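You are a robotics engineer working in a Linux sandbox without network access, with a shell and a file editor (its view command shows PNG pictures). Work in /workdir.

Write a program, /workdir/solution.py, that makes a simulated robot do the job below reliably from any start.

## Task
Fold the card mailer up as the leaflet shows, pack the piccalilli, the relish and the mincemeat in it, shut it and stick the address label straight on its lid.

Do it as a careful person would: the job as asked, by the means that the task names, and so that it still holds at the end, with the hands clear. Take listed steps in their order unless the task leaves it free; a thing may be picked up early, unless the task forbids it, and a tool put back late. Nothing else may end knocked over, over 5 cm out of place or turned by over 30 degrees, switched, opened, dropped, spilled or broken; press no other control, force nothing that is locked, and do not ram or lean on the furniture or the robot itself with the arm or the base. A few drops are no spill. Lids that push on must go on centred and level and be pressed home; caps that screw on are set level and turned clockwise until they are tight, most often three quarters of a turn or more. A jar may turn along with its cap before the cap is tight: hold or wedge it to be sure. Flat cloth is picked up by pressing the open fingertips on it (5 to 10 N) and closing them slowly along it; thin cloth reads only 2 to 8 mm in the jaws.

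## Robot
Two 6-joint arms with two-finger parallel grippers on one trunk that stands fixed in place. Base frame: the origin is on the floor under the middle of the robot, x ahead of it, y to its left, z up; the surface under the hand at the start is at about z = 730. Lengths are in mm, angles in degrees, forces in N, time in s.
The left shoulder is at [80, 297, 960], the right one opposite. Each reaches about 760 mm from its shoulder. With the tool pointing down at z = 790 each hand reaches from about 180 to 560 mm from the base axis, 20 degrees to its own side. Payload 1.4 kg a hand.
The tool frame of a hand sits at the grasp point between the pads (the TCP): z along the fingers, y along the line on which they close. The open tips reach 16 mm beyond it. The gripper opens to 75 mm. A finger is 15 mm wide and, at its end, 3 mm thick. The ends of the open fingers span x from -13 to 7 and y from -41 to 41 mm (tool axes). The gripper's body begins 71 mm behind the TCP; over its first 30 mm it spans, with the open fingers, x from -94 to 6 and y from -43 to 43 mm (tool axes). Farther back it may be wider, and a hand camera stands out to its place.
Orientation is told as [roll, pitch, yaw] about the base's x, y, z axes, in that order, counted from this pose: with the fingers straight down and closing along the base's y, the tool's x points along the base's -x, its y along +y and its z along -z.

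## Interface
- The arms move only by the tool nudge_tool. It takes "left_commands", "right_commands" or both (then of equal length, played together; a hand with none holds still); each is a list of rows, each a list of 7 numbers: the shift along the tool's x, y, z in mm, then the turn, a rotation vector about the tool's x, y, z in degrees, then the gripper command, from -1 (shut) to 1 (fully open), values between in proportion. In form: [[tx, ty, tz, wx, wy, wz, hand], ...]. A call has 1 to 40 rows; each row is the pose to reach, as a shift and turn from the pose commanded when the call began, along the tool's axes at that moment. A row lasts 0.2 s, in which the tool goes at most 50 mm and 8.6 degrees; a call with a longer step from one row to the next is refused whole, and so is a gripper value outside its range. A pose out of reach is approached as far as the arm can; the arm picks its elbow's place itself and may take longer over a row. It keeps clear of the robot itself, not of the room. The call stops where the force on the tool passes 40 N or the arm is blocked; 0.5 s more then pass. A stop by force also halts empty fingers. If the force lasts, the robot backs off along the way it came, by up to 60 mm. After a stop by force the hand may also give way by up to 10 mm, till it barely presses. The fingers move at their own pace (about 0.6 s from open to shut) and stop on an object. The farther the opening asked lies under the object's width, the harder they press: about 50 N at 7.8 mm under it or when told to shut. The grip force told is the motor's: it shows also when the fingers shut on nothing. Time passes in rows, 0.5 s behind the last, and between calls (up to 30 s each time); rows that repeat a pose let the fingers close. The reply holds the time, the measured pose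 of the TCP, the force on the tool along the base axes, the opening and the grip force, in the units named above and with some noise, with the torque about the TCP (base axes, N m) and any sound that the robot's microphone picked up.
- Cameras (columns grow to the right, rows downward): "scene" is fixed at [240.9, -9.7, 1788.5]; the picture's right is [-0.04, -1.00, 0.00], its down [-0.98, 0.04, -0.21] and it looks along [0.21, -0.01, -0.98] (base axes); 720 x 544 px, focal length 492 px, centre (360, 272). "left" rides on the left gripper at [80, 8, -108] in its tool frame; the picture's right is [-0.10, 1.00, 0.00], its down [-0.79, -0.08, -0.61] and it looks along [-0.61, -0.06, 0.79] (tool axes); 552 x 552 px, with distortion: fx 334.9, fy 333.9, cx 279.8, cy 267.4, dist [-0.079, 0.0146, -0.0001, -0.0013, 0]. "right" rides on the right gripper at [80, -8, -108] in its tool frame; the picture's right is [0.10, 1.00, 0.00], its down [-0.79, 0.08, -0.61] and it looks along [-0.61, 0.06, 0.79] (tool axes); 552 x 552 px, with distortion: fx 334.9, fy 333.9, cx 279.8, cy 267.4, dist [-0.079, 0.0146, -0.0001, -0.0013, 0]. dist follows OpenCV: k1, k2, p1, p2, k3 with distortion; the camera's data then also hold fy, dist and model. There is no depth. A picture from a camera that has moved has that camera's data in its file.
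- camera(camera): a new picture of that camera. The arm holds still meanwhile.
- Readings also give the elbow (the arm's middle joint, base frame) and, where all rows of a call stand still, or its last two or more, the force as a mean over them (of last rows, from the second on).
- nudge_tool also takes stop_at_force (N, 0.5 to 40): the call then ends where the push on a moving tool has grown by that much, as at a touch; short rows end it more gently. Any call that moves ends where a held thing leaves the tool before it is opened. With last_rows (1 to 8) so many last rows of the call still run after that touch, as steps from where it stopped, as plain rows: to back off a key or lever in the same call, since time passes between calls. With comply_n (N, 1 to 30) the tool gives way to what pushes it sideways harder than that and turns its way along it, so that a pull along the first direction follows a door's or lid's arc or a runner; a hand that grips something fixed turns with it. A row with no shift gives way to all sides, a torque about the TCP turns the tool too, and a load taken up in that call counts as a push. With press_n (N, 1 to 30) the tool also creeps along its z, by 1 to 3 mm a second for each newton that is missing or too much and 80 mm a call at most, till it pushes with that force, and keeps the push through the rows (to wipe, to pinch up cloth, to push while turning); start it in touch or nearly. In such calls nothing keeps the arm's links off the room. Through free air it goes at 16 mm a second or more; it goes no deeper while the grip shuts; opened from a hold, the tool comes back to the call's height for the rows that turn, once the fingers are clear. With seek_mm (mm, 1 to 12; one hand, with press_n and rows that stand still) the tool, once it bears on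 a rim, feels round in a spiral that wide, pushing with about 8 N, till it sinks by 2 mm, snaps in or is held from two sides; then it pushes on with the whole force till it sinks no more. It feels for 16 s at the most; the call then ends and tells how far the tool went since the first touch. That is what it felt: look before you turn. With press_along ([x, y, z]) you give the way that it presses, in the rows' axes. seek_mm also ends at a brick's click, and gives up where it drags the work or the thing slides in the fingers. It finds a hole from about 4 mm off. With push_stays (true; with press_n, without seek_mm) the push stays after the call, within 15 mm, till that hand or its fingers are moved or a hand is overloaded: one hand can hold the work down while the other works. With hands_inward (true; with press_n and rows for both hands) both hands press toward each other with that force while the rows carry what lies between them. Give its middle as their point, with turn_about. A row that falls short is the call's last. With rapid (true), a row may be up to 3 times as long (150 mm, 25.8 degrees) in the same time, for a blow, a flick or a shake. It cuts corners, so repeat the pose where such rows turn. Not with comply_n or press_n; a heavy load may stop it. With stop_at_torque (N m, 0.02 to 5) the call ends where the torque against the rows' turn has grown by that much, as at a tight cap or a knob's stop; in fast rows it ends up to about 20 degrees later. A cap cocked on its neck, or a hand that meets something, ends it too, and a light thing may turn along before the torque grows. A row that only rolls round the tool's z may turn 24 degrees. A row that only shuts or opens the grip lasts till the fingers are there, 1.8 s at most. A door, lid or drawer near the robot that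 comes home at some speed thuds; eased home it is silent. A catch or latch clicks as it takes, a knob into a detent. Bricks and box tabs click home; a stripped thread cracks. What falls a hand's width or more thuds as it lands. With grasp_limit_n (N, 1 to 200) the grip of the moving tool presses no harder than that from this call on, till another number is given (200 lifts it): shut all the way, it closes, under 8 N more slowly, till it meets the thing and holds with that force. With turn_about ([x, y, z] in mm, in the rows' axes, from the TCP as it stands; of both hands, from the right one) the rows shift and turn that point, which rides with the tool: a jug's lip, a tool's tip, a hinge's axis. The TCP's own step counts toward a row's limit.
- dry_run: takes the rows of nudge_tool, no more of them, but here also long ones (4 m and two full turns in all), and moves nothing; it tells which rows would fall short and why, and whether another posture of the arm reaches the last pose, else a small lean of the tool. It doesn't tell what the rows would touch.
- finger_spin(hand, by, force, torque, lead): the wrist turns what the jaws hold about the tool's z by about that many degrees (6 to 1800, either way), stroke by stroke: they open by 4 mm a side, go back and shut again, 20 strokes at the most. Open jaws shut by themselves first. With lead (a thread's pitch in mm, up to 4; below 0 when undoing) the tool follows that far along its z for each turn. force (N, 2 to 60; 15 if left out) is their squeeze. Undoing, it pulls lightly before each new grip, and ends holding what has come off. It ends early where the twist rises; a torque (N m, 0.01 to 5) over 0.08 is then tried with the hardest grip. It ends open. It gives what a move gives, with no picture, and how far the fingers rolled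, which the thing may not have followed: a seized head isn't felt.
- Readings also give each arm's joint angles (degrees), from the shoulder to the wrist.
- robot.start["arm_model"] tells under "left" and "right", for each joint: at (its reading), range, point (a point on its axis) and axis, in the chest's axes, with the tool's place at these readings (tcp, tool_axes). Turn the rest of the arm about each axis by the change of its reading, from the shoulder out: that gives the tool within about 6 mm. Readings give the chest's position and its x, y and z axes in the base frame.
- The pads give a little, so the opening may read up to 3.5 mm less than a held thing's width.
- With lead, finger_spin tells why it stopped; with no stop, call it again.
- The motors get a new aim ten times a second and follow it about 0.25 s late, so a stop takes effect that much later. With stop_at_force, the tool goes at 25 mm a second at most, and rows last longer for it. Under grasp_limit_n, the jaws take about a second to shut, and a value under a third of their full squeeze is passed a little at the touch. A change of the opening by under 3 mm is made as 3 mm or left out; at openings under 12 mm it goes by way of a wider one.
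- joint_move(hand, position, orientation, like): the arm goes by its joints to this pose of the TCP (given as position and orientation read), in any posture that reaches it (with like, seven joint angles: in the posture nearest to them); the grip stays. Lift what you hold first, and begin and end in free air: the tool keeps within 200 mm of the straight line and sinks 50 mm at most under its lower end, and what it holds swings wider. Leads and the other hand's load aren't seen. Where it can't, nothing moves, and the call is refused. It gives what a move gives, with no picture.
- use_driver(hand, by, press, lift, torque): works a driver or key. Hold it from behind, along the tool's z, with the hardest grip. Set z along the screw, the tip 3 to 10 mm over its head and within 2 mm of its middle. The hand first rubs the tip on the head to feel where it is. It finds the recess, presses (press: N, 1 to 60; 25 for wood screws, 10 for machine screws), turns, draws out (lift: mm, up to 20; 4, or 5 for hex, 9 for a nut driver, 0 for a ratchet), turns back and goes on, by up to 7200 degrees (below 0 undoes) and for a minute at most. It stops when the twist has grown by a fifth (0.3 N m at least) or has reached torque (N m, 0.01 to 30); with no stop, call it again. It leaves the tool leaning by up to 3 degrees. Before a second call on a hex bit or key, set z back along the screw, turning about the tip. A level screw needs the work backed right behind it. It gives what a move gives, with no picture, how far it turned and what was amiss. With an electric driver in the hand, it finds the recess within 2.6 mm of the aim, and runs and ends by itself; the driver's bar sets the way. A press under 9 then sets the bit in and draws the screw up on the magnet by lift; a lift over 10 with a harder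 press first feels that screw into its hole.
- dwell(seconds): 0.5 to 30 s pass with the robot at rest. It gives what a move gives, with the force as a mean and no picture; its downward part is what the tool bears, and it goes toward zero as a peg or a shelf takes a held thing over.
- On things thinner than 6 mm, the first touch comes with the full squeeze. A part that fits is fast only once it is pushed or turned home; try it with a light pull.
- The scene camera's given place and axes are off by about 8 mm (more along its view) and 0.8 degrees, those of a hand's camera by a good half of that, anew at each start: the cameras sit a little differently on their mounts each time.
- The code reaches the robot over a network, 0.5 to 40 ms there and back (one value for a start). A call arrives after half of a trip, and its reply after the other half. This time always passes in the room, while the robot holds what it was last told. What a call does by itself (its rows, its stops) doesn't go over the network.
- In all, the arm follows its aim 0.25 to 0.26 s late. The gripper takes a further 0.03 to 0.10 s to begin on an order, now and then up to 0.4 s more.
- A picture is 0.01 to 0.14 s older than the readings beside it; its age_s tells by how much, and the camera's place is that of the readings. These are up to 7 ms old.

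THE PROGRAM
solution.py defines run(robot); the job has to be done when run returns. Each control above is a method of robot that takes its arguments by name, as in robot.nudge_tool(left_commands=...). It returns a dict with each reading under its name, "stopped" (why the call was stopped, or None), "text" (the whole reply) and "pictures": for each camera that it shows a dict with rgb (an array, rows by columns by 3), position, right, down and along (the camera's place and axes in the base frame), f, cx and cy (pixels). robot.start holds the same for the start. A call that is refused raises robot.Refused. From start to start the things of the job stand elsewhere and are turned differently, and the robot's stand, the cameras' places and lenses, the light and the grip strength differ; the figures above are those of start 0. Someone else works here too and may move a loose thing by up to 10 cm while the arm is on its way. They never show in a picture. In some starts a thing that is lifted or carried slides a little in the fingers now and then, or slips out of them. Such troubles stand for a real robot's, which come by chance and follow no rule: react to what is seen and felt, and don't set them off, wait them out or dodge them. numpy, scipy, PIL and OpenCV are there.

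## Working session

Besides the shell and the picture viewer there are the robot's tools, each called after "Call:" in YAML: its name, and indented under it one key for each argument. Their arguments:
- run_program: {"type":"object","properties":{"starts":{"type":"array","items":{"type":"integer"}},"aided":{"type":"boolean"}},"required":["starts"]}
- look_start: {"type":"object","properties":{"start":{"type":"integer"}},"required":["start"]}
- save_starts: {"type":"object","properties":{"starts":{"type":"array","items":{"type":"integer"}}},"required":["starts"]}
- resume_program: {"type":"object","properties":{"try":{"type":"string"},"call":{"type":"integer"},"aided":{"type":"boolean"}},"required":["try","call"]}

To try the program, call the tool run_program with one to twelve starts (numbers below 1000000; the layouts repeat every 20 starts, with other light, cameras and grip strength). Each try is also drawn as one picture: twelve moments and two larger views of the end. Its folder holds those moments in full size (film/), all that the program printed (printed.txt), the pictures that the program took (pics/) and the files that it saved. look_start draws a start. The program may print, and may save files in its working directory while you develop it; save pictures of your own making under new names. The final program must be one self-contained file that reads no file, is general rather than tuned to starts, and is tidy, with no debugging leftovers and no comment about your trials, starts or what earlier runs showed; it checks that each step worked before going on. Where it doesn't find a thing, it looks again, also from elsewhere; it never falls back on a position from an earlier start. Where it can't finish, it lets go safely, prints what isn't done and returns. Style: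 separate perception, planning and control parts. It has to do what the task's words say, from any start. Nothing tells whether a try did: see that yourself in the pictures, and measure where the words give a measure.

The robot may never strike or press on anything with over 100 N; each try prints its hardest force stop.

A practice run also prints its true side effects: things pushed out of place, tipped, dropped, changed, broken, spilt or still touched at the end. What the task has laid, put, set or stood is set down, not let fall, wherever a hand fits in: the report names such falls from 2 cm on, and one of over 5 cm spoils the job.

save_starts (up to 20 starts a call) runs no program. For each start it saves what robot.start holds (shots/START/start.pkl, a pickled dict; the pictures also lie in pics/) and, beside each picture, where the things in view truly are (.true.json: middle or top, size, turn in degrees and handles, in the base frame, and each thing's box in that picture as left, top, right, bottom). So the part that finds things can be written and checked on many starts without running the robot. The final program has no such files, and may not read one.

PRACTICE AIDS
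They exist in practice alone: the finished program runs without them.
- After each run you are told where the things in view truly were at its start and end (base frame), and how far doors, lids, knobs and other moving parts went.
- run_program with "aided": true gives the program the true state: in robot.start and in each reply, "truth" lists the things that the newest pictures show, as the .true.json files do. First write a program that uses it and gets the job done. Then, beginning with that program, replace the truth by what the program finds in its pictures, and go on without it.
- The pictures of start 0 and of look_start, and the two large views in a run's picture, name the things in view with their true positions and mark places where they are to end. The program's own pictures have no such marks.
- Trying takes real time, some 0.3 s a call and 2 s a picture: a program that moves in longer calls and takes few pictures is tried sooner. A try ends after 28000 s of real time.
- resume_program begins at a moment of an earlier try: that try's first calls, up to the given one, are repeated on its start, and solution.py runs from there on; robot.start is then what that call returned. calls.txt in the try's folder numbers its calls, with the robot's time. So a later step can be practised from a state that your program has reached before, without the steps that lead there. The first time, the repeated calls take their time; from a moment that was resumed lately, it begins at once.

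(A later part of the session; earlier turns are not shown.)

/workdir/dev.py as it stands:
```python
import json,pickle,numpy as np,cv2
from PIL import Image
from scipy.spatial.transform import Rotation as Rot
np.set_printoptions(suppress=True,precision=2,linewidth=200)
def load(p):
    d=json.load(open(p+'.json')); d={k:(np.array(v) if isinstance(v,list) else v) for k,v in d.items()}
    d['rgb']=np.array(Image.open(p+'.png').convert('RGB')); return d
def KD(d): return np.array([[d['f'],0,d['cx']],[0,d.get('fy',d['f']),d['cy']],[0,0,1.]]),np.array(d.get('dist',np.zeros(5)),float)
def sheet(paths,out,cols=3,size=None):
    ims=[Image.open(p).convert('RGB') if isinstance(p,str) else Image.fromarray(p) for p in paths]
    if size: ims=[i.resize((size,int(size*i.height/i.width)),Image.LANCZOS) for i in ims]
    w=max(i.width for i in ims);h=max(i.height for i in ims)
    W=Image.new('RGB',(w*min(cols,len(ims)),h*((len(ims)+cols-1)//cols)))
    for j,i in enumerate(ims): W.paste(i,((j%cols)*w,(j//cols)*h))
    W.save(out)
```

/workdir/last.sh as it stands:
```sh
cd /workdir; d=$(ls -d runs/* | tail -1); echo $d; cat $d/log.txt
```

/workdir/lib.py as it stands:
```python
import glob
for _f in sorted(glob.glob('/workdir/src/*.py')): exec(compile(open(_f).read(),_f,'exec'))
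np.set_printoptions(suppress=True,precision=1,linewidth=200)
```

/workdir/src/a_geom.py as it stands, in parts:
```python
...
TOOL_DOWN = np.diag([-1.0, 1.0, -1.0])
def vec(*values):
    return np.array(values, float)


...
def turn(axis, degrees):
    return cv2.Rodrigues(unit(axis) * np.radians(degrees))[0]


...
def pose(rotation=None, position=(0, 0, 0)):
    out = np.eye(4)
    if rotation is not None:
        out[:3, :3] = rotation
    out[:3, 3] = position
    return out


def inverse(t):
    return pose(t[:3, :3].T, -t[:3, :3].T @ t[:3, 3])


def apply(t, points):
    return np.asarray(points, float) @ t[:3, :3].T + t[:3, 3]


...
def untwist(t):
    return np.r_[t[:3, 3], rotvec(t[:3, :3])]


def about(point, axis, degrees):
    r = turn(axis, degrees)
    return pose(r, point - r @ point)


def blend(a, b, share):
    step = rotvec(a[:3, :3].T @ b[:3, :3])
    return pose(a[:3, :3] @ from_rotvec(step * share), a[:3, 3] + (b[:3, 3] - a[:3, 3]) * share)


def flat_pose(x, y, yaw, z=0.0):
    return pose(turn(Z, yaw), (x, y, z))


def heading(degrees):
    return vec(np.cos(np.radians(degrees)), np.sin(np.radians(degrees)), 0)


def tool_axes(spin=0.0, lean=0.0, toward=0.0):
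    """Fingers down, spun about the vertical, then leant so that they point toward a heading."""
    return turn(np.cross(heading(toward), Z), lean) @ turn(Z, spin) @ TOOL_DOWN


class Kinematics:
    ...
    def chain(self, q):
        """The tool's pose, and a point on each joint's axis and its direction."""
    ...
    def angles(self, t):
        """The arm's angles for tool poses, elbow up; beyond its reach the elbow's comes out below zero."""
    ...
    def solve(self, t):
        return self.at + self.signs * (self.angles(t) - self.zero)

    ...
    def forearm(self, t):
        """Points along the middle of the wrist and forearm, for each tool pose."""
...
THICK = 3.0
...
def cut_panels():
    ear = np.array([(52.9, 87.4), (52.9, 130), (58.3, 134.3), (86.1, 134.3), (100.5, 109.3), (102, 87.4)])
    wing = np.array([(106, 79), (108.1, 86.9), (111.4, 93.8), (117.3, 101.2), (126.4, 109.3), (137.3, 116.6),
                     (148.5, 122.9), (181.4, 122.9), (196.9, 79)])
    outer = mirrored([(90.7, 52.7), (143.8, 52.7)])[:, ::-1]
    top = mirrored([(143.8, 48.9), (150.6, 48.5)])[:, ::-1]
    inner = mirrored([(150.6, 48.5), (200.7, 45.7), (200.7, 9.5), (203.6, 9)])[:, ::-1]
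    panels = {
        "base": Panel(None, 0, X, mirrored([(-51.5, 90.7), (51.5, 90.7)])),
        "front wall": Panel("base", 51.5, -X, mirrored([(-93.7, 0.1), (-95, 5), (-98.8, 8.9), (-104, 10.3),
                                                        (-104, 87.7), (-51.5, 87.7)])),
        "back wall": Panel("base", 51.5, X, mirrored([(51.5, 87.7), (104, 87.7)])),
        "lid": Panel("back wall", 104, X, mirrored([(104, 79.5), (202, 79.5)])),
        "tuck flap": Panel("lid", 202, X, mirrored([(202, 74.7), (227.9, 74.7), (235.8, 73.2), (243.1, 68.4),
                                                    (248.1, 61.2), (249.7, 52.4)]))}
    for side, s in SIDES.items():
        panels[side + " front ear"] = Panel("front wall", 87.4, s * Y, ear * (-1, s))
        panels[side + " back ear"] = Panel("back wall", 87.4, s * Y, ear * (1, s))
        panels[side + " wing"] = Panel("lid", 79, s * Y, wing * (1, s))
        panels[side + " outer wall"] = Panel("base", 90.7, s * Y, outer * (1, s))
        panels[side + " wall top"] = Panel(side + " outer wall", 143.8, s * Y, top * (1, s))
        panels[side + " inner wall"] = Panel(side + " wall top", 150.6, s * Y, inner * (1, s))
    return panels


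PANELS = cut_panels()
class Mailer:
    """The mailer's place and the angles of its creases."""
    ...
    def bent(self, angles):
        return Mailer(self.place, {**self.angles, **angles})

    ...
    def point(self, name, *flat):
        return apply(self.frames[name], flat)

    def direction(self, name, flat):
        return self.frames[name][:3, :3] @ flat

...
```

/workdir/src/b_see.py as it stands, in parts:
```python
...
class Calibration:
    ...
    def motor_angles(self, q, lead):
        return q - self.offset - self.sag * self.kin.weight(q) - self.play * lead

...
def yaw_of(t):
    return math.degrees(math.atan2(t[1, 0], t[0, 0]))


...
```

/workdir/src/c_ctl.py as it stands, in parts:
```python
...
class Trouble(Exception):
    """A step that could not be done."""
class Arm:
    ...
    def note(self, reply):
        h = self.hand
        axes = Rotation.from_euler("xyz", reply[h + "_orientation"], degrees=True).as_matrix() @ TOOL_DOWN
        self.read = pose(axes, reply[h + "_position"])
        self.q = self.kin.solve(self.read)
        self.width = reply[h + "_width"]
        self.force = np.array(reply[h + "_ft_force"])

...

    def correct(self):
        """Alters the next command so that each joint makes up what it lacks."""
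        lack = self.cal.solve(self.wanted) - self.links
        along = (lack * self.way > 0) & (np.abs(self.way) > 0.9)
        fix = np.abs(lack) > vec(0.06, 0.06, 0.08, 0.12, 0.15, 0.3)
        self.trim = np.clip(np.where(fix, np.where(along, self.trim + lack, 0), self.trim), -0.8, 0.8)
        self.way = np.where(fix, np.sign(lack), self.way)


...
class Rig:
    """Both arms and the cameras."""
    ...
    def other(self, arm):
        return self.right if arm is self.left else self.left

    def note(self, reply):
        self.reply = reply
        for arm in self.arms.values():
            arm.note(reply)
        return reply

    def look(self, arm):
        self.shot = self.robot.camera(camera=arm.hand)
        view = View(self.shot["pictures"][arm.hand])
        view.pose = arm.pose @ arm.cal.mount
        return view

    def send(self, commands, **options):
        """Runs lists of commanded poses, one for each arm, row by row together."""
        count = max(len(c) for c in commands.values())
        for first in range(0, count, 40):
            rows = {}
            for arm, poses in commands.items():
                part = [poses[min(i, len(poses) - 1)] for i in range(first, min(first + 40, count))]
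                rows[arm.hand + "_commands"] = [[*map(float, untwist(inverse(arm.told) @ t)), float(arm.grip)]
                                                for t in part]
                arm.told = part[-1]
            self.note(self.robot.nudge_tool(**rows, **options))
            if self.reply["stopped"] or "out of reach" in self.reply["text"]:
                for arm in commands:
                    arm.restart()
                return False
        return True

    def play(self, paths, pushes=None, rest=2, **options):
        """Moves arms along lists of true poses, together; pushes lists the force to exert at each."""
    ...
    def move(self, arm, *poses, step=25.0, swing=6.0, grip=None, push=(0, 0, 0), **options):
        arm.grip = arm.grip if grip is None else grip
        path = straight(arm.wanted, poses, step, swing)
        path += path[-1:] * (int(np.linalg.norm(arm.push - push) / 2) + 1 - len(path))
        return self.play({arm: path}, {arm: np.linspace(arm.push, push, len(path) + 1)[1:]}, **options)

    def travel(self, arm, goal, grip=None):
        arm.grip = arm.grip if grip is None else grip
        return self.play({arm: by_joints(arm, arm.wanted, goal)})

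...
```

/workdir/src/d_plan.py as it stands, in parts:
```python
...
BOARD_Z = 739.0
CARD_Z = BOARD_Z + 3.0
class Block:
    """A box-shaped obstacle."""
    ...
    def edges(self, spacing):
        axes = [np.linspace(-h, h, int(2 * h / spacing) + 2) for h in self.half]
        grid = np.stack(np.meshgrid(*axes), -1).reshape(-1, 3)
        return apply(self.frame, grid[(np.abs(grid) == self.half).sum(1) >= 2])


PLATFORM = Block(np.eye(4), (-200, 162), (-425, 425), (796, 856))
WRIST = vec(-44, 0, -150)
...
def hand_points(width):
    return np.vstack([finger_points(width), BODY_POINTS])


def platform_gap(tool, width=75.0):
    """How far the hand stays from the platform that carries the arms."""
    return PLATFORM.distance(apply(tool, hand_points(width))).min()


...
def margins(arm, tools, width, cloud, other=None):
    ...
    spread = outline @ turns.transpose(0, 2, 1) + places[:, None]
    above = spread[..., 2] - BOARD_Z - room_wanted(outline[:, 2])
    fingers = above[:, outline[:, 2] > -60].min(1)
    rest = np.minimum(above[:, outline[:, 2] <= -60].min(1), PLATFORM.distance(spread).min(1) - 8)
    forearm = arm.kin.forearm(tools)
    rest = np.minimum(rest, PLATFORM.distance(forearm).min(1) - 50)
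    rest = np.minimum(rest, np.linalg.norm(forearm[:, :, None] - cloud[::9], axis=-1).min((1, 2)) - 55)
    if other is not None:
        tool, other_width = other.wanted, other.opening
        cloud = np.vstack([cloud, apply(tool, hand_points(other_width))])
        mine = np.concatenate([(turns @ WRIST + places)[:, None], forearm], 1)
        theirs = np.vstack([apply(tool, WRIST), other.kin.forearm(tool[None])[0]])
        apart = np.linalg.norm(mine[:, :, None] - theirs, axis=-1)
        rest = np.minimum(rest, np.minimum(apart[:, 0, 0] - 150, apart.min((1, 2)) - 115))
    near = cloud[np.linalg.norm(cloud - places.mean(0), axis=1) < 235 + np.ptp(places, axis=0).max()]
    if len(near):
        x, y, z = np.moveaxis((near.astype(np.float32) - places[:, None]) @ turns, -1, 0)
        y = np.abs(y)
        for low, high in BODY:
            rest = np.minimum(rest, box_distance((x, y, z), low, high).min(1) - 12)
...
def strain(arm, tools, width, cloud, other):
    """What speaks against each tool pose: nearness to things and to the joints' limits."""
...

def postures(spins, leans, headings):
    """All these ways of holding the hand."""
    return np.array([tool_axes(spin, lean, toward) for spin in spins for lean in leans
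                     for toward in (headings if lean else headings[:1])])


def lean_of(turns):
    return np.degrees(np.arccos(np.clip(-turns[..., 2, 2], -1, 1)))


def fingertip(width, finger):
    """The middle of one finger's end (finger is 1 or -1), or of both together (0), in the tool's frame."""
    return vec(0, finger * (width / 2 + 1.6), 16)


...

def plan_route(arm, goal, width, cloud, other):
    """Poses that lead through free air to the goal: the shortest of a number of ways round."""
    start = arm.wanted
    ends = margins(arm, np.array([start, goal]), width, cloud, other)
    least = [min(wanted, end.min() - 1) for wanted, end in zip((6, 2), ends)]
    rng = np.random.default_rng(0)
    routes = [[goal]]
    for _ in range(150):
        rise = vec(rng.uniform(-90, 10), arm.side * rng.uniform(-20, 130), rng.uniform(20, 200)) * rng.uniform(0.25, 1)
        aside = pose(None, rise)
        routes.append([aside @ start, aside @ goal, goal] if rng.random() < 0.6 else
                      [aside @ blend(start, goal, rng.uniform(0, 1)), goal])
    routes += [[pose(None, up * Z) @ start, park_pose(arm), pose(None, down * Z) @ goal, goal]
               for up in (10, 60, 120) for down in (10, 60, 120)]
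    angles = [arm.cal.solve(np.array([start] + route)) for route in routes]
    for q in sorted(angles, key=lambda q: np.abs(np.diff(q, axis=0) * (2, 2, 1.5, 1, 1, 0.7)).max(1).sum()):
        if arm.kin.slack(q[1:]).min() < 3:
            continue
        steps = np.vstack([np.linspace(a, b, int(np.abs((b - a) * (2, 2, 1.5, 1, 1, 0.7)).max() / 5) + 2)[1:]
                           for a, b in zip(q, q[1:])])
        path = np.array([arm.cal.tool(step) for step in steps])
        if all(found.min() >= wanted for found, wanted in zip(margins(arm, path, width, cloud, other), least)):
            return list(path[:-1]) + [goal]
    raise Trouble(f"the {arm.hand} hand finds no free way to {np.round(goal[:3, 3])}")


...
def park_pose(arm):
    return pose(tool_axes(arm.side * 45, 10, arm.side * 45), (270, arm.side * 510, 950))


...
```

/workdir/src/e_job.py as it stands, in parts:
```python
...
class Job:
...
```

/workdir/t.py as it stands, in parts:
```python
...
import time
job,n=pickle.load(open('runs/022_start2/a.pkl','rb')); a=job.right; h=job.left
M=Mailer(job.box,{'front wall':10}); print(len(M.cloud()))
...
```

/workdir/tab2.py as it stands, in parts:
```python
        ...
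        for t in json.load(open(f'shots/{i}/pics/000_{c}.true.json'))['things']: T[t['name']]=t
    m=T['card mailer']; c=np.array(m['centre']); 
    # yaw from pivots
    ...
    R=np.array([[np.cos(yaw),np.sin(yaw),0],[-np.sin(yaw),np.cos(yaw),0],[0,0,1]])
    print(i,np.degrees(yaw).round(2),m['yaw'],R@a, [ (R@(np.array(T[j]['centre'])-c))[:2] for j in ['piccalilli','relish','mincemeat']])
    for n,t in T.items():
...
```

```bash
cd /workdir; python - <<'E'
p='src/d_plan.py'; s=open(p).read()
s=s.replace('''        tool, other_width = other.wanted, other.opening
        cloud = np.vstack([cloud, apply(tool, hand_points(other_width))])''','''        cloud = np.vstack([cloud, apply(other.tool, hand_points(other.width))])''')
s=s.replace("theirs = np.vstack([apply(tool, WRIST), other.kin.forearm(tool[None])[0]])","theirs = np.vstack([apply(other.tool, WRIST), other.arm.kin.forearm(other.tool[None])[0]])")
a=s.index("def fingertip("); b=s.index("def plan_route(")
s=s[:a]+'''def fingertip(width, finger, depth=0.0):
    """The middle of one finger (1 or -1), or of both together (0), so far back from its end, in the tool's frame."""
    return vec(0, finger * (width / 2 + 1.6), 16 - depth)


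Stance = namedtuple("Stance", "arm tool width")
Touch = namedtuple("Touch", "point into mailer force width finger depth other", defaults=(0.0, 0.0, 0, 0.0, None))


def touching(turns, touch):
    """The tool poses, with these axes, in which the finger bears on a point, pushing along a direction."""
    into = np.asarray(touch.into, float)
    reach = np.abs(into @ turns) @ vec(7.5, 1.6 if touch.finger else 3.2 + touch.width / 2, 0)
    tools = np.tile(np.eye(4), (len(turns), 1, 1))
    tools[:, :3, :3] = turns
    tools[:, :3, 3] = touch.point - reach[:, None] * into - turns @ fingertip(touch.width, touch.finger, touch.depth)
    return tools


def plan_stroke(arm, touches, turns, things, liking=0.0, turning=None):
    """The best tool pose for each touch, and their cost. With turning the hand may turn by so much between them."""
    if turning:
        between = np.degrees(np.arccos(np.clip((np.einsum("aij,bij->ab", turns, turns) - 1) / 2, -1, 1)))
        effort = np.where(between <= turning, 0.004 * between ** 2, np.inf)
    total, options, came_from = np.zeros(len(turns)), [], []
    for touch in touches:
        if turning and options:
            ways = total[:, None] + effort
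            came_from.append(ways.argmin(0))
            total = ways.min(0)
        options.append(touching(turns, touch))
        alive = np.isfinite(total)
        cloud = np.vstack([touch.mailer.cloud(), things])
        total[alive] += strain(arm, options[-1][alive], touch.width, cloud, touch.other)
        total += liking
        if not np.isfinite(total).any():
            return None, np.inf
    chosen = [int(total.argmin())]
    for k in range(len(touches) - 1):
        chosen.append(came_from[-1 - k][chosen[-1]] if turning else chosen[0])
    return [tools[i] for tools, i in zip(options, chosen[::-1])], total.min() / len(touches)


'''+s[b:]
s=s.replace("def postures(",'''def shifted(tool, by):
    return pose(None, by) @ tool


def postures(''')
open(p,'w').write(s)

p='src/a_geom.py'; s=open(p).read()
s=s.replace('side + " wing"','side + " lid wing"')
s+='''
    def on_face(self, name, *flat):
        """A point of a panel's outer face, and the direction in which a push there folds the panel."""
        return self.point(name, *flat, -THICK), self.direction(name, Z)
'''
open(p,'w').write(s)

p='src/c_ctl.py'; s=open(p).read()
s=s.replace('''    def correct(self):''','''    def insist(self):
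        """Adds to the coming commands what the joints lack under a load."""
        limit = vec(3, 3, 3, 10, 10, 5)
        self.trim = np.clip(self.trim + self.cal.solve(self.wanted) - self.links, -limit, limit)

    @property
    def miss(self):
        """How far the fingertip is from where it should be."""
        return self.at - apply(self.wanted, self.tip)

    def correct(self):''')
s=s.replace("(int(np.linalg.norm(arm.push - push) / 2) + 1 - len(path))","(int(np.linalg.norm(arm.push - push) / 3) + 1 - len(path))")
s=s.replace('''    def travel(self''','''    def drive(self, arm, tools, pushes, step=12.0, swing=6.0, **options):
        """Moves the fingertip through poses, exerting a force at each."""
        path, forces = [], []
        for before, tool, old, push in zip([arm.wanted] + list(tools), tools, [arm.push] + list(pushes), pushes):
            gap = untwist(inverse(before) @ tool)
            far = np.linalg.norm(apply(tool, arm.tip) - apply(before, arm.tip))
            count = int(max(far / step, np.linalg.norm(gap[3:]) / swing, np.linalg.norm(push - old) / 3)) + 1
            ends = [t @ pose(None, arm.tip) for t in (before, tool)]
            path += [blend(*ends, (i + 1) / count) @ pose(None, -arm.tip) for i in range(count)]
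            forces += list(np.linspace(old, push, count + 1)[1:])
        return self.play({arm: path}, {arm: forces}, **{"rest": 1, **options})

    def travel(self''')
open(p,'w').write(s)
E
cat >> src/e_job.py <<'E'

    # ------------------------------------------------------------------ moving and holding

    def stance(self, arm):
        return Stance(arm, arm.wanted, arm.opening)

    def go(self, arm, goal, width):
        cloud = np.vstack([self.mailer.cloud(), self.things()])
        path = plan_route(arm, goal, width, cloud, self.stance(self.rig.other(arm)))
        arm.grip, arm.trim = width / 37.5 - 1, np.zeros(6)
        self.rig.play({arm: path}, rest=1)

    def stow(self, arm):
        self.go(arm, park_pose(arm), arm.opening)

    def plan_hold(self, arm, spots, moments):
        """The best way to press on one of the spots while the mailer and the other hand pass through these moments."""
        plans = [plan_stroke(arm, [Touch(spot, -Z, mailer, other=other) for mailer, other in moments],
                             HOLDING, self.things(), 0.012 * lean_of(HOLDING) ** 2) for spot in spots]
        tools, cost = min(plans, key=lambda plan: plan[1])
        if tools is None:
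            raise Trouble(f"the {arm.hand} hand has no room to hold the mailer")
        self.note("hold", arm, cost, tools[:1])
        return tools[0]

    def plan_push(self, arm, touches, turns=ANY_WAY, liking=None, turning=35):
        liking = 0.002 * lean_of(turns) ** 2 if liking is None else liking
        tools, cost = plan_stroke(arm, touches, turns, self.things(), liking, turning)
        if tools is None:
            raise Trouble(f"the {arm.hand} hand has no room to fold")
        self.note("push", arm, cost, tools)
        return tools

    def plan_pair(self, pusher, touches, spots, **ways):
        """Poses for a hand that folds, and a pose for the other, which holds the mailer down meanwhile."""
        holder = self.rig.other(pusher)
        column = Stance(holder, pose(tool_axes(0, 25, -90 * holder.side), spots[0] + 16 * Z), 0.0)
        tools = self.plan_push(pusher, [t._replace(other=column) for t in touches], **ways)
        hold = self.plan_hold(holder, spots, [(t.mailer, Stance(pusher, tool, t.width)) for t, tool in zip(touches, tools)])
        return self.plan_push(pusher, [t._replace(other=Stance(holder, hold, 0.0)) for t in touches], **ways), hold

    def hold(self, arm, tool, force):
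        arm.tip = fingertip(0, 0)
        self.go(arm, shifted(tool, 22 * Z), 0)
        self.rig.drive(arm, [shifted(tool, 4 * Z), tool, tool], [0 * Z, -Z, -force * Z])

    def let_go(self, arm, away=25 * Z):
        arm.trim = np.zeros(6)
        self.rig.drive(arm, [arm.wanted, shifted(arm.wanted, away)], [0 * Z, 0 * Z], rest=0)

    def sweep(self, arm, touches, tools, insist=1, step=12.0):
        """Pushes a panel through these touches."""
        arm.tip = fingertip(touches[-1].width, touches[-1].finger, touches[-1].depth)
        self.rig.drive(arm, tools, [t.force * t.into for t in touches], step)
        for _ in range(insist):
            if np.linalg.norm(arm.miss) > 2.5:
                arm.insist()
                self.rig.drive(arm, [arm.wanted], [arm.push])

    def back_off(self, arm, tools, step=18.0):
        arm.trim = np.zeros(6)
        self.rig.drive(arm, tools, np.zeros((len(tools), 3)), step, rest=0)
E
cat >> src/d_plan.py <<'E'


ANY_WAY = postures(range(-180, 180, 20), (0, 15, 30, 45, 58), range(0, 360, 20))
HOLDING = postures(range(-180, 180, 30), (0, 10, 20, 30, 40), range(0, 360, 30))


def springs_back_to(angle):
    """Where a crease comes to rest after it was folded so far."""
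    return max(0.6 * (angle - 10), 0.0)
E
cat > x.py <<'E'
# helpers for experiments only
import sys; sys.path.insert(0,'/workdir')
from lib import *
import pickle, json, builtins, os, time
FAKE=False
def truth(r):
    return {t['name'].replace('card mailer ','').replace('card mailer','M'):t for t in r.get('truth',[])}
KEYS=['time','_position','_orientation','_ft_force','_moment','_width','_grip_force','_joint','_elbow','chest','joints allow','mean force','stops so far']
def extra(r): return ' | '.join(l for l in r['text'].split('\n') if not any(k in l.split(':')[0] for k in KEYS))
def log(*a):
    if os.getcwd()=='/workdir': return builtins.print(*a)
    with open('log.txt','a') as f: builtins.print(*a,file=f)
class Tap:
    """counts calls so that a saved state can be resumed"""
    def __init__(s,robot,n=0): s._r=robot; s.n=n; s.start=robot.start; s.Refused=robot.Refused; s.seen=truth(robot.start)
    def __getattr__(s,k):
        f=getattr(s._r,k)
        def g(**kw):
            r=f(**kw); s.n+=1; s.seen.update(truth(r))
            if r.get('stopped') or (k=='nudge_tool' and extra(r)): log('   call',s.n,k,extra(r)[:230])
            return r
        return g
def save(job,name):
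    r=job.rig.robot; job.rig.robot=None; job.seen=getattr(r,'seen',{})
    d=os.path.basename(os.getcwd())
    pickle.dump((job,r.n),open(('/tmp/fake_' if d=='workdir' else '')+name+'.pkl','wb')); job.rig.robot=r; log('SAVED',name,d,r.n)
def restore(robot,path):
    job,n=pickle.load(open('/workdir/runs/'+path+'.pkl' if path[0]!='/' else path,'rb'))
    if robot is None:
        job.rig.robot=Fake(n); job.rig.robot.seen=getattr(job,'seen',{}); Rig.send=fake_send
    else:
        job.rig.robot=Tap(robot,n); job.rig.note(robot.start); job.rig.robot.seen={**getattr(job,'seen',{}),**job.rig.robot.seen}
    for a in job.rig.arms.values():
        for k,v in dict(tip=vec(0,0,16),push=np.zeros(3)).items():
            if not hasattr(a,k): setattr(a,k,v)
    if not hasattr(job,'mailer'): job.mailer=Mailer(job.box); job.home=job.box
    return job
class Fake:
    def __init__(s,n): s.n=n; s.t=0
    def camera(s,camera): return {}
def fake_send(self,commands,**o):
    rows=max(len(c) for c in commands.values()); self.robot.t+=rows*.2+.5; self.robot.n+=1
    for a,c in commands.items():
        g=min(platform_gap(t,a.opening) for t in c)
        if g<3: log('   PLATFORM gap',a.hand,round(g))
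        b=self.other(a); g=min(np.linalg.norm(apply(t,WRIST)-apply(b.told,WRIST)) for t in c)
        if g<150: log('   WRISTS',round(g))
        a.told=c[-1]; a.q=a.cal.motor_angles(a.cal.solve(a.wanted),a.lead); a.width=a.opening
    self.reply={**self.reply,'time':round(self.robot.t,1),'truth':[],'stopped':None}
    return True
def isfake(job): return isinstance(job.rig.robot,Fake)
def state(r):
    T=truth(r); m=T.get('M')
    ab=lambda n:''.join(w[0] for w in n.split()) if n!='lid' else 'lid'
    return (f"M{[int(v) for v in m['centre']]} y{m['yaw']:.0f} t{m['tilt']:.0f} " if m else '')+' '.join(f"{ab(n)}={t['now']:.0f}" for n,t in sorted(T.items()) if 'now' in t and abs(t['now'])>1.4)
def at(R,p,pt=(0,0,16)): return pose(R,np.asarray(p,float)-R@np.asarray(pt,float))
def scene(job,s=''):
    r=job.rig.robot.camera(camera='scene'); log('scene',s,state(r)); return r
def felt(a):
    tool,points,axes=a.kin.chain(a.links)
    J=np.cross(axes,apply(tool,a.tip)-points)/1000
    lag=a.lag; eff=a.STIFFNESS*(lag-a.FRICTION*a.way); s=a.STIFFNESS*a.FRICTION
    return np.linalg.lstsq(J/s[:,None],eff/s,rcond=None)[0]
def rep(job,a,s=''):
    if isfake(job): return
    log(s,f't={job.rig.reply["time"]:.0f}',a.hand[0],apply(inverse(job.mailer.place),a.at).round(0),'miss',a.miss.round(0),'felt',felt(a).round(0),state(job.rig.reply))
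def describe(t):
    z=t[:3,2]; lean=float(lean_of(t[:3,:3])); tw=math.degrees(math.atan2(z[1],z[0]))
    R=turn(np.cross(heading(tw),Z),lean).T@t[:3,:3]@TOOL_DOWN if lean>.1 else t[:3,:3]@TOOL_DOWN
    return f"{yaw_of(R):.0f}/{lean:.0f}/{tw if lean>.1 else 0:.0f}"
def _note(self,what,arm,cost,tools):
    d=[describe(t) for t in tools]; log('  ',what,arm.hand[0],f'{cost:.0f}',' '.join(x for i,x in enumerate(d) if i==0 or x!=d[i-1]))
Job.note=_note
def _things(self):
    out=[Block(self.home,(107,228),(-395,-277),(-3,73)).edges(12),Block(self.home,(290,330),(-230,230),(-3,250)).edges(20)]
    for n in ('piccalilli','relish','mincemeat'):
        t=self.rig.robot.seen.get(n)
        if t: out.append(np.array([vec(*t['centre'])+21*heading(h)+z*Z for h in range(0,360,30) for z in (0,19)]+[vec(*t['centre'])+19*Z]))
    return np.vstack(out)
def _observe(self,guess=None):
    """truth-based stand-in for vision"""
    self.mailer=self.mailer.bent(guess or {})
    if isfake(self): return
    r=self.rig.robot.camera(camera='scene'); T={**truth(self.rig.reply),**truth(r)}; m=T.get('M'); place=self.mailer.place
    if m:
        ax=[math.degrees(math.atan2(*(np.array(T[n]['axis'][1::-1])*s))) -90 for n,s in(('front wall',1),('back wall',-1)) if n in T]
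        place=flat_pose(m['centre'][0],m['centre'][1],np.mean(ax) if ax else m['yaw']+90,CARD_Z)
    self.mailer=Mailer(place,{**self.mailer.angles,**{n:t['now'] for n,t in T.items() if n in PANELS and 'now' in t}})
    log('observe',f'{yaw_of(place):.1f}',state({'truth':list(T.values())}))
if not hasattr(Job,'things'): Job.things=_things
if not hasattr(Job,'observe'): Job.observe=_observe
E
cat > solution.py <<'E'
import sys; sys.path.insert(0,'/workdir')
from x import *
def run(robot):
    job=restore(robot,'022_start2/a'); rig=job.rig; a=job.right; h=job.left
    job.let_go(a,40*Z); job.observe({'front wall':12}); M=job.mailer
    def tilted(t): return Mailer(M.place@about(vec(-51.5,0,-3),-Y,t),{'front wall':t})
    S=tilted(5)
    def edge(m,depth,force=2.0,out=0,below=0):
        p,n=m.on_face('tuck flap',214,-74.7-out); return Touch(p-below*n,n,m,force,75.,-1,depth)
    st=lambda b:M.bent({'back wall':b,'lid':min(b/3,6)})
    first=[edge(S,10,0,25,3),edge(S,12,0,0,3)]+[edge(st(b),d) for b,d in((15,14),(30,20),(50,24),(70,24),(88,24))]
    tools,hold=job.plan_pair(a,first,[M.point('base',x,y,0) for x,y in((-10,30),(-10,0),(0,50))],turning=25)
    job.go(a,shifted(tools[0],15*Z),75); rig.drive(a,[tools[0]],[0*Z])
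    p=M.point('front wall',-92,40,0); down=S.point('front wall',-92,40,0)
    see=job.plan_hold(h,[down],[(S,job.stance(a))])
    h.tip=fingertip(0,0); job.go(h,shifted(see,30*Z),0); rig.drive(h,[shifted(see,10*Z),see,see],[0*Z,-2*Z,-10*Z],step=5)
    r=scene(job,'seesaw'); log({n:t['centre'] for n,t in truth(r).items() if 'wing' in n or 'back wall' in n}); rig.look(a) if robot else 0
    job.sweep(a,first[1:2],tools[1:2],0,8); rep(job,a,'under')
    job.let_go(h); rep(job,a,'let go'); job.hold(h,hold,20); rep(job,h,'hold')
    for k in (2,4):
        job.sweep(a,first[k:k+2+(k>2)],tools[k:k+2+(k>2)],0); rep(job,a,'sweep')
    save(job,'a')
    job.back_off(a,tools[5:2:-1]); job.let_go(h); job.observe({'back wall':44}); M=job.mailer
    b0=M.angles['back wall']
    second=[edge(st(b),24) for b in (b0-8,60,80,100,120,138,153)]
    tools,hold=job.plan_pair(a,second,[M.point('left inner wall',x,y,0) for x,y in((0,160),(-25,160),(-25,180))],turning=25)
    job.hold(h,hold,18); rig.drive(a,tools[:1],[0*Z])
    job.sweep(a,second[1:4],tools[1:4],0); rep(job,a,'sweep')
    job.sweep(a,second[4:],tools[4:]); rep(job,a,'top')
    job.back_off(a,tools[5:1:-1]); job.back_off(a,[shifted(a.wanted,-45*Y)]); job.let_go(h); job.observe({'back wall':86})
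    log('time',rig.reply['time']); save(job,'b')
if __name__=='__main__': run(None)
E
time python solution.py
```

```text
   push r 3 -0/30/60 -0/30/80 20/30/80 40/15/100
   hold l 2 -120/10/0
   push r 3 -0/30/60 -0/30/80 20/30/80 40/15/100
   hold l 0 -90/0/0
scene seesaw 
{}
SAVED a workdir 93
   push r 3 20/30/80 40/15/80 40/15/60 40/15/40 40/15/80
   hold l 0 30/0/0
   push r 3 20/30/80 40/15/80 40/15/60 40/15/40 40/15/80
time 63.5
SAVED b workdir 103
real	0m6.282s
user	0m5.317s
sys	0m0.277s
```

```bash
cd /workdir; sed -i 's/turning=25)/turning=25,turns=ANY_WAY[ANY_WAY[:,1,2]>0.65])/' solution.py; python solution.py
```

```text
   push r 4 0/45/80 20/45/80
   hold l 1 -90/10/0
   push r 4 0/45/80 20/45/80
   hold l 0 -90/0/0
scene seesaw 
{}
SAVED a workdir 93
   push r 7 20/45/80 20/45/100 20/45/80 20/45/100
   hold l 0 30/0/0
   push r 7 20/45/80 20/45/100 20/45/80 20/45/100
time 61.7
SAVED b workdir 103
```

Call:
resume_program:
  try: "022_start2"
  call: 82
  aided: true

```text
start 2: the program ran to its end; ended at 264 s after 28 calls; force stops 0; side effects: parcel flap is still touched; picture: runs/027_start2/film.png
truly, at the start (base frame, mm): card mailer middle [347.0, -30.0, 740.0], turned -90.0 degrees; piccalilli middle [340.0, 287.0, 758.0], turned 177.0 degrees; card mailer inside top [351.0, -30.0, 742.0], turned -90.0 degrees; relish middle [282.0, 208.0, 758.0], turned -91.0 degrees; mincemeat middle [600.0, 274.0, 758.0], turned -96.0 degrees; address label middle [461.0, -365.0, 814.0], turned -90.0 degrees; card mailer left inner wall middle [348.0, 147.0, 740.0], turned to -0.0 degrees (shut 90.0, open 0.0); card mailer right outer wall middle [346.0, -147.0, 740.0], turned to 0.0 degrees (shut 90.0, open 0.0);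 card mailer right front ear middle [270.0, -139.0, 740.0], turned to -0.0 degrees (shut 90.0, open 0.0); card mailer front wall middle [269.0, -29.0, 740.0], turned to 0.0 degrees (shut 90.0, open 0.0); card mailer right wall top middle [346.0, -177.0, 740.0], turned to -0.0 degrees (shut 90.0, open 0.0); card mailer left wall top middle [348.0, 118.0, 740.0], turned to -0.0 degrees (shut 90.0, open 0.0); card mailer right inner wall middle [346.0, -206.0, 740.0], turned to -0.0 degrees (shut 90.0, open 0.0); card mailer right back ear middle [423.0, -140.0, 740.0], turned to 0.0 degrees (shut 90.0, open 0.0); card mailer left outer wall middle [347.0, 88.0, 740.0], turned to 0.0 degrees (shut 90.0, open 0.0); card mailer back wall middle [425.0, -30.0, 740.0], turned to -0.0 degrees (shut 90.0, open 0.0)
truly, at the end (base frame, mm): card mailer middle [331.0, -32.0, 741.0], turned -95.0 degrees; piccalilli middle [340.0, 287.0, 758.0], turned 177.0 degrees; card mailer inside top [335.0, -32.0, 742.0], turned -95.0 degrees; relish middle [282.0, 208.0, 758.0], turned -91.0 degrees; mincemeat middle [600.0, 274.0, 758.0], turned -96.0 degrees; address label middle [461.0, -365.0, 814.0], turned -90.0 degrees; card mailer left inner wall middle [348.0, 144.0, 741.0], turned to 0.2 degrees (shut 90.0, open 0.0); card mailer left wall top middle [345.0, 115.0, 741.0], turned to -0.3 degrees (shut 90.0, open 0.0); card mailer left outer wall middle [342.0, 85.0, 741.0], turned to 0.0 degrees (shut 90.0, open 0.0); card mailer right lid wing middle [375.0, -135.0, 844.0], turned to 0.0 degrees (shut 90.0, open 0.0); card mailer tuck flap middle [389.0, -37.0, 913.0], turned to -28.8 degrees (shut 90.0, open 0.0); card mailer left front ear middle [266.0, 85.0, 745.0],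 turned to 1.1 degrees (shut 90.0, open 0.0); card mailer left back ear middle [396.0, 72.0, 765.0], turned to -1.0 degrees (shut 90.0, open 0.0); card mailer lid middle [384.0, -37.0, 843.0], turned to 12.2 degrees (shut 90.0, open 0.0); card mailer left lid wing middle [394.0, 61.0, 844.0], turned to 0.0 degrees (shut 90.0, open 0.0); card mailer right back ear middle [376.0, -146.0, 765.0], turned to -1.0 degrees (shut 90.0, open 0.0)
truly, parts that move: card mailer left inner wall turns from 90 (shut) to 0 (open) degrees: -0 at the start, -0 to 0.8 on the way, 0.2 at the end; card mailer right outer wall turns from 90 (shut) to 0 (open) degrees: 0 at the start, 0 to 0.4 on the way, 0 at the end; card mailer right front ear turns from 90 (shut) to 0 (open) degrees: -0 at the start, -0 to 0.1 on the way, 0.1 at the end; card mailer front wall turns from 90 (shut) to 0 (open) degrees: 0 at the start, 0 to 13.1 on the way, 10.5 at the end; card mailer right wall top turns from 90 (shut) to 0 (open) degrees: -0 at the start, -0 to -0 on the way, -0 at the end; card mailer left wall top turns from 90 (shut) to 0 (open) degrees: -0 at the start, -0.3 to -0 on the way, -0.3 at the end; card mailer right inner wall turns from 90 (shut) to 0 (open) degrees: -0 at the start, -0 to -0 on the way, -0 at the end; card mailer right back ear turns from 90 (shut) to 0 (open) degrees: 0 at the start, -1 to 0.1 on the way, -1 at the end
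```

```bash
cd /workdir; sh last.sh | cut -c1-200
```

```text
runs/027_start2
observe -0.6 M[349, -29, 740] y-90 t0 fw=13
   push r 4 0/45/80 20/45/80
   hold l 1 -90/10/0
   push r 4 0/45/80 20/45/80
   hold l 0 -90/0/0
scene seesaw M[348, -29, 749] y-90 t10 fw=10
{'right lid wing': [500.0, -129.0, 775.0], 'back wall': [425.0, -30.0, 762.0]}
under t=220 r [213. -72.  22.] miss [0. 2. 7.] felt [-0. -0. -0.] M[348, -29, 749] y-90 t10 fw=10
let go t=222 r [214. -73.  22.] miss [1. 2. 6.] felt [-0. -0. -0.] M[348, -29, 746] y-90 t6 fw=10
hold t=226 l [-11.  32.   1.] miss [-1.  2.  0.] felt [ -0.   0. -20.] M[349, -29, 740] y-90 t0 bw=6 fw=10 lid=4
sweep t=228 r [192. -82.  77.] miss [ 3. -7. -8.] felt [-1.  1.  2.] M[349, -29, 740] y-90 t0 bw=20 fw=10 lid=11
sweep t=232 r [ 50. -78. 156.] miss [-4. -3. -5.] felt [-2.  0.  0.] M[349, -29, 740] y-90 t0 bw=86 fw=10 lid=10
SAVED a 027_start2 97
observe 0.0 M[349, -29, 740] y-90 t0 bw=38 fw=10
   push r 7 20/45/80 20/45/100 20/45/80 20/45/100
   hold l 0 30/0/0
   push r 7 20/45/80 20/45/100 20/45/80 20/45/100
sweep t=252 r [ 21. -77. 153.] miss [ 0. -2. -5.] felt [-2. -0.  1.] M[335, -31, 745] y-94 t2 bw=93 lid=6 tf=-3
top t=257 r [-90. -73.  69.] miss [6. 2. 2.] felt [-3.  0. -3.] M[331, -32, 741] y-95 t0 fw=10 lbe=-8 lid=29 tf=-33
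observe -5.1 M[331, -32, 741] y-95 t0 bw=83 fw=10 lid=12 tf=-29
time 264.2
SAVED b 027_start2 110
```

```bash
cd /workdir; ls runs/027_start2/pics | tail -12; ls runs/027_start2/film | head -20; python -c "
from dev import *
import glob
f=sorted(glob.glob('runs/027_start2/pics/*scene.png'))
sheet([np.array(Image.open(p).convert('RGB').crop((200,130,560,440))) for p in f[-3:]],'v/a.png',3,520)"
```

```text
111_scene.json
111_scene.png
118_scene.json
118_scene.png
119_right.json
119_right.png
129_scene.json
129_scene.png
140_scene.json
140_scene.png
00_191s.png
01_199s.png
02_199s.png
03_214s.png
04_218s.png
05_232s.png
06_232s.png
07_237s.png
08_252s.png
09_264s.png
10_264s.png
11_264s.png
```

View /workdir/v/a.png

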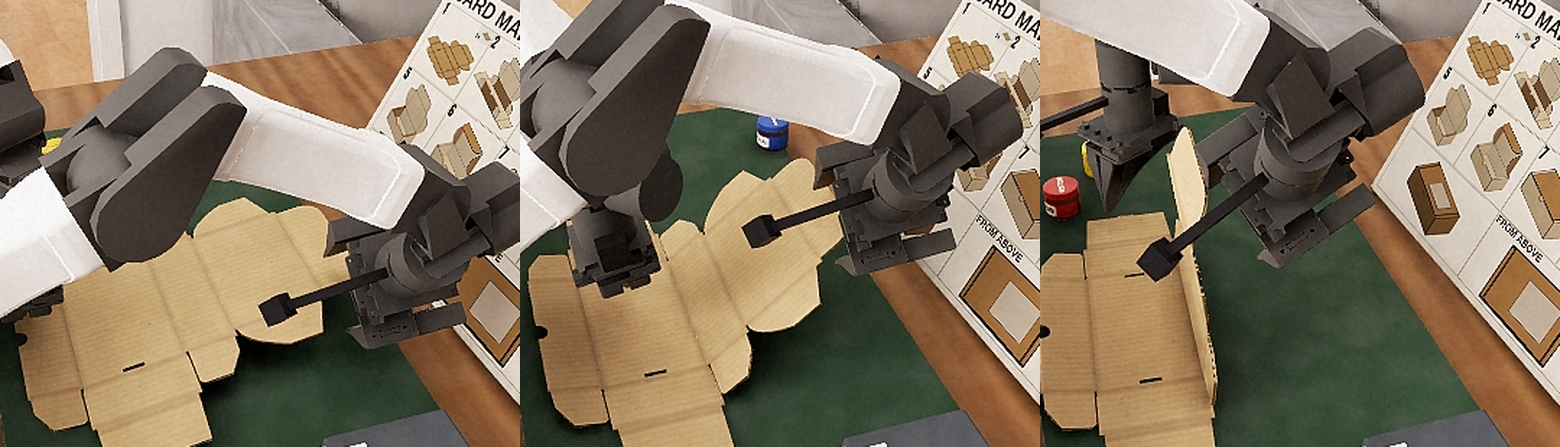

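```bash
cd /workdir; python - <<'E'
p='src/d_plan.py'; s=open(p).read()
s=s.replace('''Touch = namedtuple("Touch", "point into mailer force width finger depth other", defaults=(0.0, 0.0, 0, 0.0, None))''','''Touch = namedtuple("Touch", "point into mailer push width finger depth other", defaults=(0 * Z, 0.0, 0, 0.0, None))''')
s+='''

CREASE_MOMENT = {"front wall": 260.0, "back wall": 260.0, "lid": 230.0, "tuck flap": 210.0, "ear": 70.0, "wing": 125.0,
                 "outer wall": 150.0, "wall top": 140.0}


def face_touch(mailer, name, flat, force=0.0, gap=0.0, **finger):
    """A touch on a panel's outer face, or so far short of it."""
    point, into = mailer.on_face(name, *flat)
    return Touch(point - gap * into, into, mailer, force * into, **finger)


def front_wall_stroke(mailer, y, finger, top):
    """An open finger's pad takes the raised edge of the front wall and carries it over."""
    rest, ahead = mailer.angles["front wall"], mailer.direction("base", X)
    touches = []
    for angle in [rest, rest, *np.linspace(rest, 75, 6)[1:], *np.linspace(75, top, 5)[1:]]:
        bent = mailer.bent({"front wall": angle})
        moment = CREASE_MOMENT["front wall"] * min((angle - rest) / 18, 1)
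        if angle > 85:
            touches.append(face_touch(bent, "front wall", (-88, y), moment / 36.5, width=40.0, finger=finger))
            continue
        edge, normal = bent.on_face("front wall", -104, y)
        push = normal * moment / 52.5
        lacking = max(np.interp(angle, (rest, 30, 60), (3.5, 8, 3)) - push @ ahead, 0)
        push = push + bent.direction("front wall", X) * lacking / np.cos(np.radians(angle))
        depth = min(edge[2] - BOARD_Z - 1.5, np.interp(angle, (40, 75), (9, 15)))
        touches.append(Touch(edge, ahead, bent, push, 40.0, finger, depth))
    return [touches[0]._replace(point=touches[0].point - 7 * ahead, push=0 * Z)] + touches[1:]


def ear_stroke(mailer, side, end, top):
    """A fingertip goes behind an ear and swings it in."""
    name, s = f"{side} {end} ear", SIDES[side]
    spot = ((71 if end == "back" else -71), s * 120)
    rest = mailer.angles[name]
    touches = [face_touch(mailer, name, spot, gap=8)]
    for angle in np.linspace(rest, top, int((top - rest) / 26) + 2):
        force = CREASE_MOMENT["ear"] / 32.6 * (angle > rest)
        touches.append(face_touch(mailer.bent({name: angle}), name, spot, force))
    return touches
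'''
open(p,'w').write(s)
p='src/e_job.py'; s=open(p).read()
s=s.replace("[t.force * t.into for t in touches]","[t.push for t in touches]")
open(p,'w').write(s)
E
cat > solution.py <<'E'
import sys; sys.path.insert(0,'/workdir')
from x import *
def run(robot):
    job=restore(robot,'027_start2/b'); rig=job.rig; a=job.right; h=job.left
    job.mailer=job.mailer.bent({'front wall':10}); M=job.mailer; yaw=yaw_of(M.place)
    T=front_wall_stroke(M,-45,1,160)
    turns=np.array([turn(Z,yaw)@turn(Y,-r)@tool_axes(90,l,90) for r in (5,10,15) for l in (0,8,16,24)])
    tools,hold=job.plan_pair(a,T,[M.point('base',x,y,0) for x,y in((22,55),(22,75),(30,70))],turns=turns,turning=10)
    job.go(a,shifted(tools[0],25*Z),40); job.hold(h,hold,20)
    job.sweep(a,T[:2],tools[:2],0,8); rep(job,a,'catch')
    for i,j in((2,5),(5,8),(8,11)):
        job.sweep(a,T[i:j],tools[i:j],int(j==11),6); rep(job,a,'sweep')
    job.back_off(a,tools[9:5:-1]); job.back_off(a,[shifted(a.wanted,40*Z)]); job.observe({'front wall':90}); save(job,'a')
    for side,a,h in (('right',job.right,job.left),('left',job.left,job.right)):
        s=SIDES[side]
        job.let_go(a if side=='left' else h)
        M=job.mailer; strokes=[ear_stroke(M,side,e,155) for e in ('front','back')]
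        if side=='left': job.stow(a)
        both=[job.plan_push(a,T) for T in strokes]
        hold=job.plan_hold(h,[M.point('base',x,-s*y,0) for x,y in((0,25),(0,50),(-15,40))],[(t.mailer,Stance(a,tool,0)) for T,tools in zip(strokes,both) for t,tool in zip(T,tools)])
        if side=='right': job.stow(a)
        job.hold(h,hold,14)
        for end in ('front','back'):
            T=ear_stroke(job.mailer,side,end,155); tools=job.plan_push(a,[t._replace(other=job.stance(h)) for t in T])
            near=tools[0]@pose(None,-35*Z); job.go(a,near,0); a.tip=fingertip(0,0); rig.drive(a,tools[:1],[0*Z])
            job.sweep(a,T[1:5],tools[1:5],0,9); rep(job,a,'half'); job.sweep(a,T[5:],tools[5:],1,9); rep(job,a,'top')
            job.back_off(a,tools[-2:3:-1]); job.back_off(a,[a.wanted@pose(None,-40*Z)]); job.observe({f'{side} {end} ear':87})
        save(job,side)
    job.let_go(h); job.stow(a); job.stow(h); job.observe()
    log('time',rig.reply['time']); save(job,'b')
if __name__=='__main__': run(None)
E
time python solution.py
```

```text
   push r 0 85/9/53 86/13/34 86/17/23
   hold l 23 60/40/-60
   push r 1 85/9/53 86/13/34 86/17/68 86/19/54
SAVED a workdir 119
   push r 2 80/15/0 80/15/20 80/15/60 80/30/80 80/15/80 80/15/100
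   push r 8 -20/15/100 -20/15/120 -40/30/100 -60/30/100 -80/30/80 -80/30/40 -80/30/20 -80/45/40
   hold l 20 60/30/-90
   push r 2 80/15/0 80/15/20 80/15/60 80/30/80
   push r 8 -20/15/100 -20/15/120 -40/30/100 -60/30/100 -80/30/80 -80/30/40 -80/30/20 -80/45/40
SAVED right workdir 136
   push l 1 60/15/-80 60/15/-60 60/30/-100
   push l 5 20/30/-100 20/30/-120 40/30/-100 60/30/-80 60/30/-40 60/45/-60 40/58/-60
   hold r 4 90/10/60
   push l 1 60/15/-80 60/15/-60 60/15/-80 60/30/-80 60/30/-100
   push l 5 20/30/-100 20/30/-120 40/30/-100 60/30/-80 60/30/-40 60/45/-60 40/58/-60
SAVED left workdir 152
time 140.9
SAVED b workdir 155
real	0m13.092s
user	0m11.822s
sys	0m0.302s
```

Call:
resume_program:
  try: "027_start2"
  call: 110
  aided: true

```text
start 2: the program ran to its end; ended at 408 s after 55 calls; force stops 0; side effects: none; picture: runs/028_start2/film.png
truly, at the start (base frame, mm): card mailer middle [347.0, -30.0, 740.0], turned -90.0 degrees; piccalilli middle [340.0, 287.0, 758.0], turned 177.0 degrees; card mailer inside top [351.0, -30.0, 742.0], turned -90.0 degrees; relish middle [282.0, 208.0, 758.0], turned -91.0 degrees; mincemeat middle [600.0, 274.0, 758.0], turned -96.0 degrees; address label middle [461.0, -365.0, 814.0], turned -90.0 degrees; card mailer left inner wall middle [348.0, 147.0, 740.0], turned to -0.0 degrees (shut 90.0, open 0.0); card mailer right outer wall middle [346.0, -147.0, 740.0], turned to 0.0 degrees (shut 90.0, open 0.0); card mailer right front ear middle [270.0, -139.0, 740.0], turned to -0.0 degrees (shut 90.0, open 0.0); card mailer front wall middle [269.0, -29.0, 740.0], turned to 0.0 degrees (shut 90.0, open 0.0); card mailer right wall top middle [346.0, -177.0, 740.0], turned to -0.0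 degrees (shut 90.0, open 0.0); card mailer left wall top middle [348.0, 118.0, 740.0], turned to -0.0 degrees (shut 90.0, open 0.0); card mailer right inner wall middle [346.0, -206.0, 740.0], turned to -0.0 degrees (shut 90.0, open 0.0); card mailer right back ear middle [423.0, -140.0, 740.0], turned to 0.0 degrees (shut 90.0, open 0.0); card mailer left outer wall middle [347.0, 88.0, 740.0], turned to 0.0 degrees (shut 90.0, open 0.0); card mailer back wall middle [425.0, -30.0, 740.0], turned to -0.0 degrees (shut 90.0, open 0.0)
truly, at the end (base frame, mm): piccalilli middle [340.0, 287.0, 758.0], turned 177.0 degrees; mincemeat middle [600.0, 274.0, 758.0], turned -96.0 degrees; address label middle [461.0, -365.0, 814.0], turned -90.0 degrees; label feeder middle [513.0, -365.0, 776.0], turned -90.0 degrees
truly, parts that move: card mailer left inner wall turns from 90 (shut) to 0 (open) degrees: -0 at the start, -0 to 0.8 on the way, 0.2 at the end; card mailer right outer wall turns from 90 (shut) to 0 (open) degrees: 0 at the start, -0.2 to 0.4 on the way, 0.2 at the end; card mailer right front ear turns from 90 (shut) to 0 (open) degrees: -0 at the start, -0.5 to 0.1 on the way, 0 at the end; card mailer front wall turns from 90 (shut) to 0 (open) degrees: 0 at the start, 0 to 38.1 on the way, 7.6 at the end; card mailer right wall top turns from 90 (shut) to 0 (open) degrees: -0 at the start, -0 to -0 on the way, 0 at the end; card mailer left wall top turns from 90 (shut) to 0 (open) degrees: -0 at the start, -0.3 to 0.6 on the way, -0.2 at the end; card mailer right inner wall turns from 90 (shut) to 0 (open) degrees: -0 at the start, -0 to -0 on the way, 0 at the end; card mailer right back ear turns from 90 (shut) to 0 (open) degrees: 0 at the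 start, -5.3 to 0.1 on the way, -1.4 at the end
```

```bash
cd /workdir; sh last.sh | grep -v '^   push\|^   hold' | cut -c1-200
```

```text
runs/028_start2
catch t=280 r [-108.  -45.    5.] miss [-3. -0. -1.] felt [ 4. -0. -0.] M[332, -33, 740] y-96 t0 bw=75 fw=10
sweep t=282 r [-84. -58.  32.] miss [  3. -14.  -5.] felt [3. 1. 5.] M[345, -38, 743] y-88 t2 bw=73 fw=31 low=2
sweep t=284 r [-49. -75.  30.] miss [ -1. -30.  -5.] felt [ 6.  3. -1.] M[367, -45, 743] y-76 t2 bw=73 fw=38 low=2
sweep t=288 r [-49. -82.   1.] miss [-33. -34. -14.] felt [ 7.  5. -2.] M[374, -45, 740] y-73 t0 bw=72 fw=10
observe 17.5 M[374, -45, 740] y-73 t0 bw=72 fw=17 lid=11
SAVED a 028_start2 121
half t=320 r [-60. -93.  33.] miss [-2. 11. -0.] felt [-0. -0.  2.] M[374, -45, 740] y-73 t0 bw=72 fw=8
   call 130 nudge_tool right hand out of reach, approached as far as the arm can: row 1 (row 1: the arm would meet the other arm; short by 9.0 mm and 1.0 degrees)
top t=323 r [-73. -57.  18.] miss [0. 0. 0.] felt [-0.  0. -0.] M[374, -45, 740] y-73 t0 bw=72 fw=8 lid=11
   call 131 nudge_tool right hand out of reach, approached as far as the arm can: row 1 (row 1: the arm would meet the other arm; short by 19.0 mm and 2.0 degrees)
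observe 17.5 M[374, -45, 740] y-73 t0 bw=72 fw=8 lid=11
half t=334 r [ 15. -98.  14.] miss [-20.   6. -10.] felt [ 0. -1.  3.] M[376, -44, 740] y-71 t0 bw=55 fw=8
   call 137 nudge_tool right hand out of reach, approached as far as the arm can: row 4 (row 4: the arm would meet the other arm; short by 10.0 mm and 2.0 degrees)
top t=336 r [ 21. -82.  23.] miss [0. 0. 0.] felt [-0.  0. -0.] M[376, -44, 740] y-71 t0 bw=55 fw=8
   call 138 nudge_tool right hand out of reach, approached as far as the arm can: row 1 (row 1: the arm would meet the other arm; short by 32.0 mm and 6.0 degrees)
   call 139 nudge_tool the left forearm leant on something, up to 6 N
observe 18.6 M[376, -44, 740] y-71 t0 bw=55 fw=8
SAVED right 028_start2 140
   call 141 nudge_tool left hand out of reach, approached as far as the arm can: row 5 (row 5: the arm would meet the other arm; short by 12.0 mm and 2.0 degrees)
half t=371 l [-67.  94.  23.] miss [ 2. -9. -8.] felt [-1.  0.  7.] M[378, -40, 740] y-73 t0 bw=56 fw=8
top t=374 l [-72.  60.   7.] miss [ -3.  -1. -11.] felt [-2.  2. 11.] M[378, -40, 740] y-73 t0 bw=56 fw=8
observe 17.5 M[378, -40, 740] y-73 t0 bw=56 fw=8
half t=384 l [ 34. 103.  19.] miss [ -5.  -8. -10.] felt [-4.  1.  7.] M[380, -40, 740] y-74 t0 fw=8
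top t=388 l [48. 67. 15.] miss [ -1.   7. -11.] felt [-3. -0.  8.] M[380, -40, 740] y-74 t0 bw=43 fw=8
observe 16.3 M[380, -40, 740] y-74 t0 bw=43 fw=8
SAVED left 028_start2 161
observe 16.0 M[380, -40, 740] y-74 t0 
time 407.5
SAVED b 028_start2 165
```

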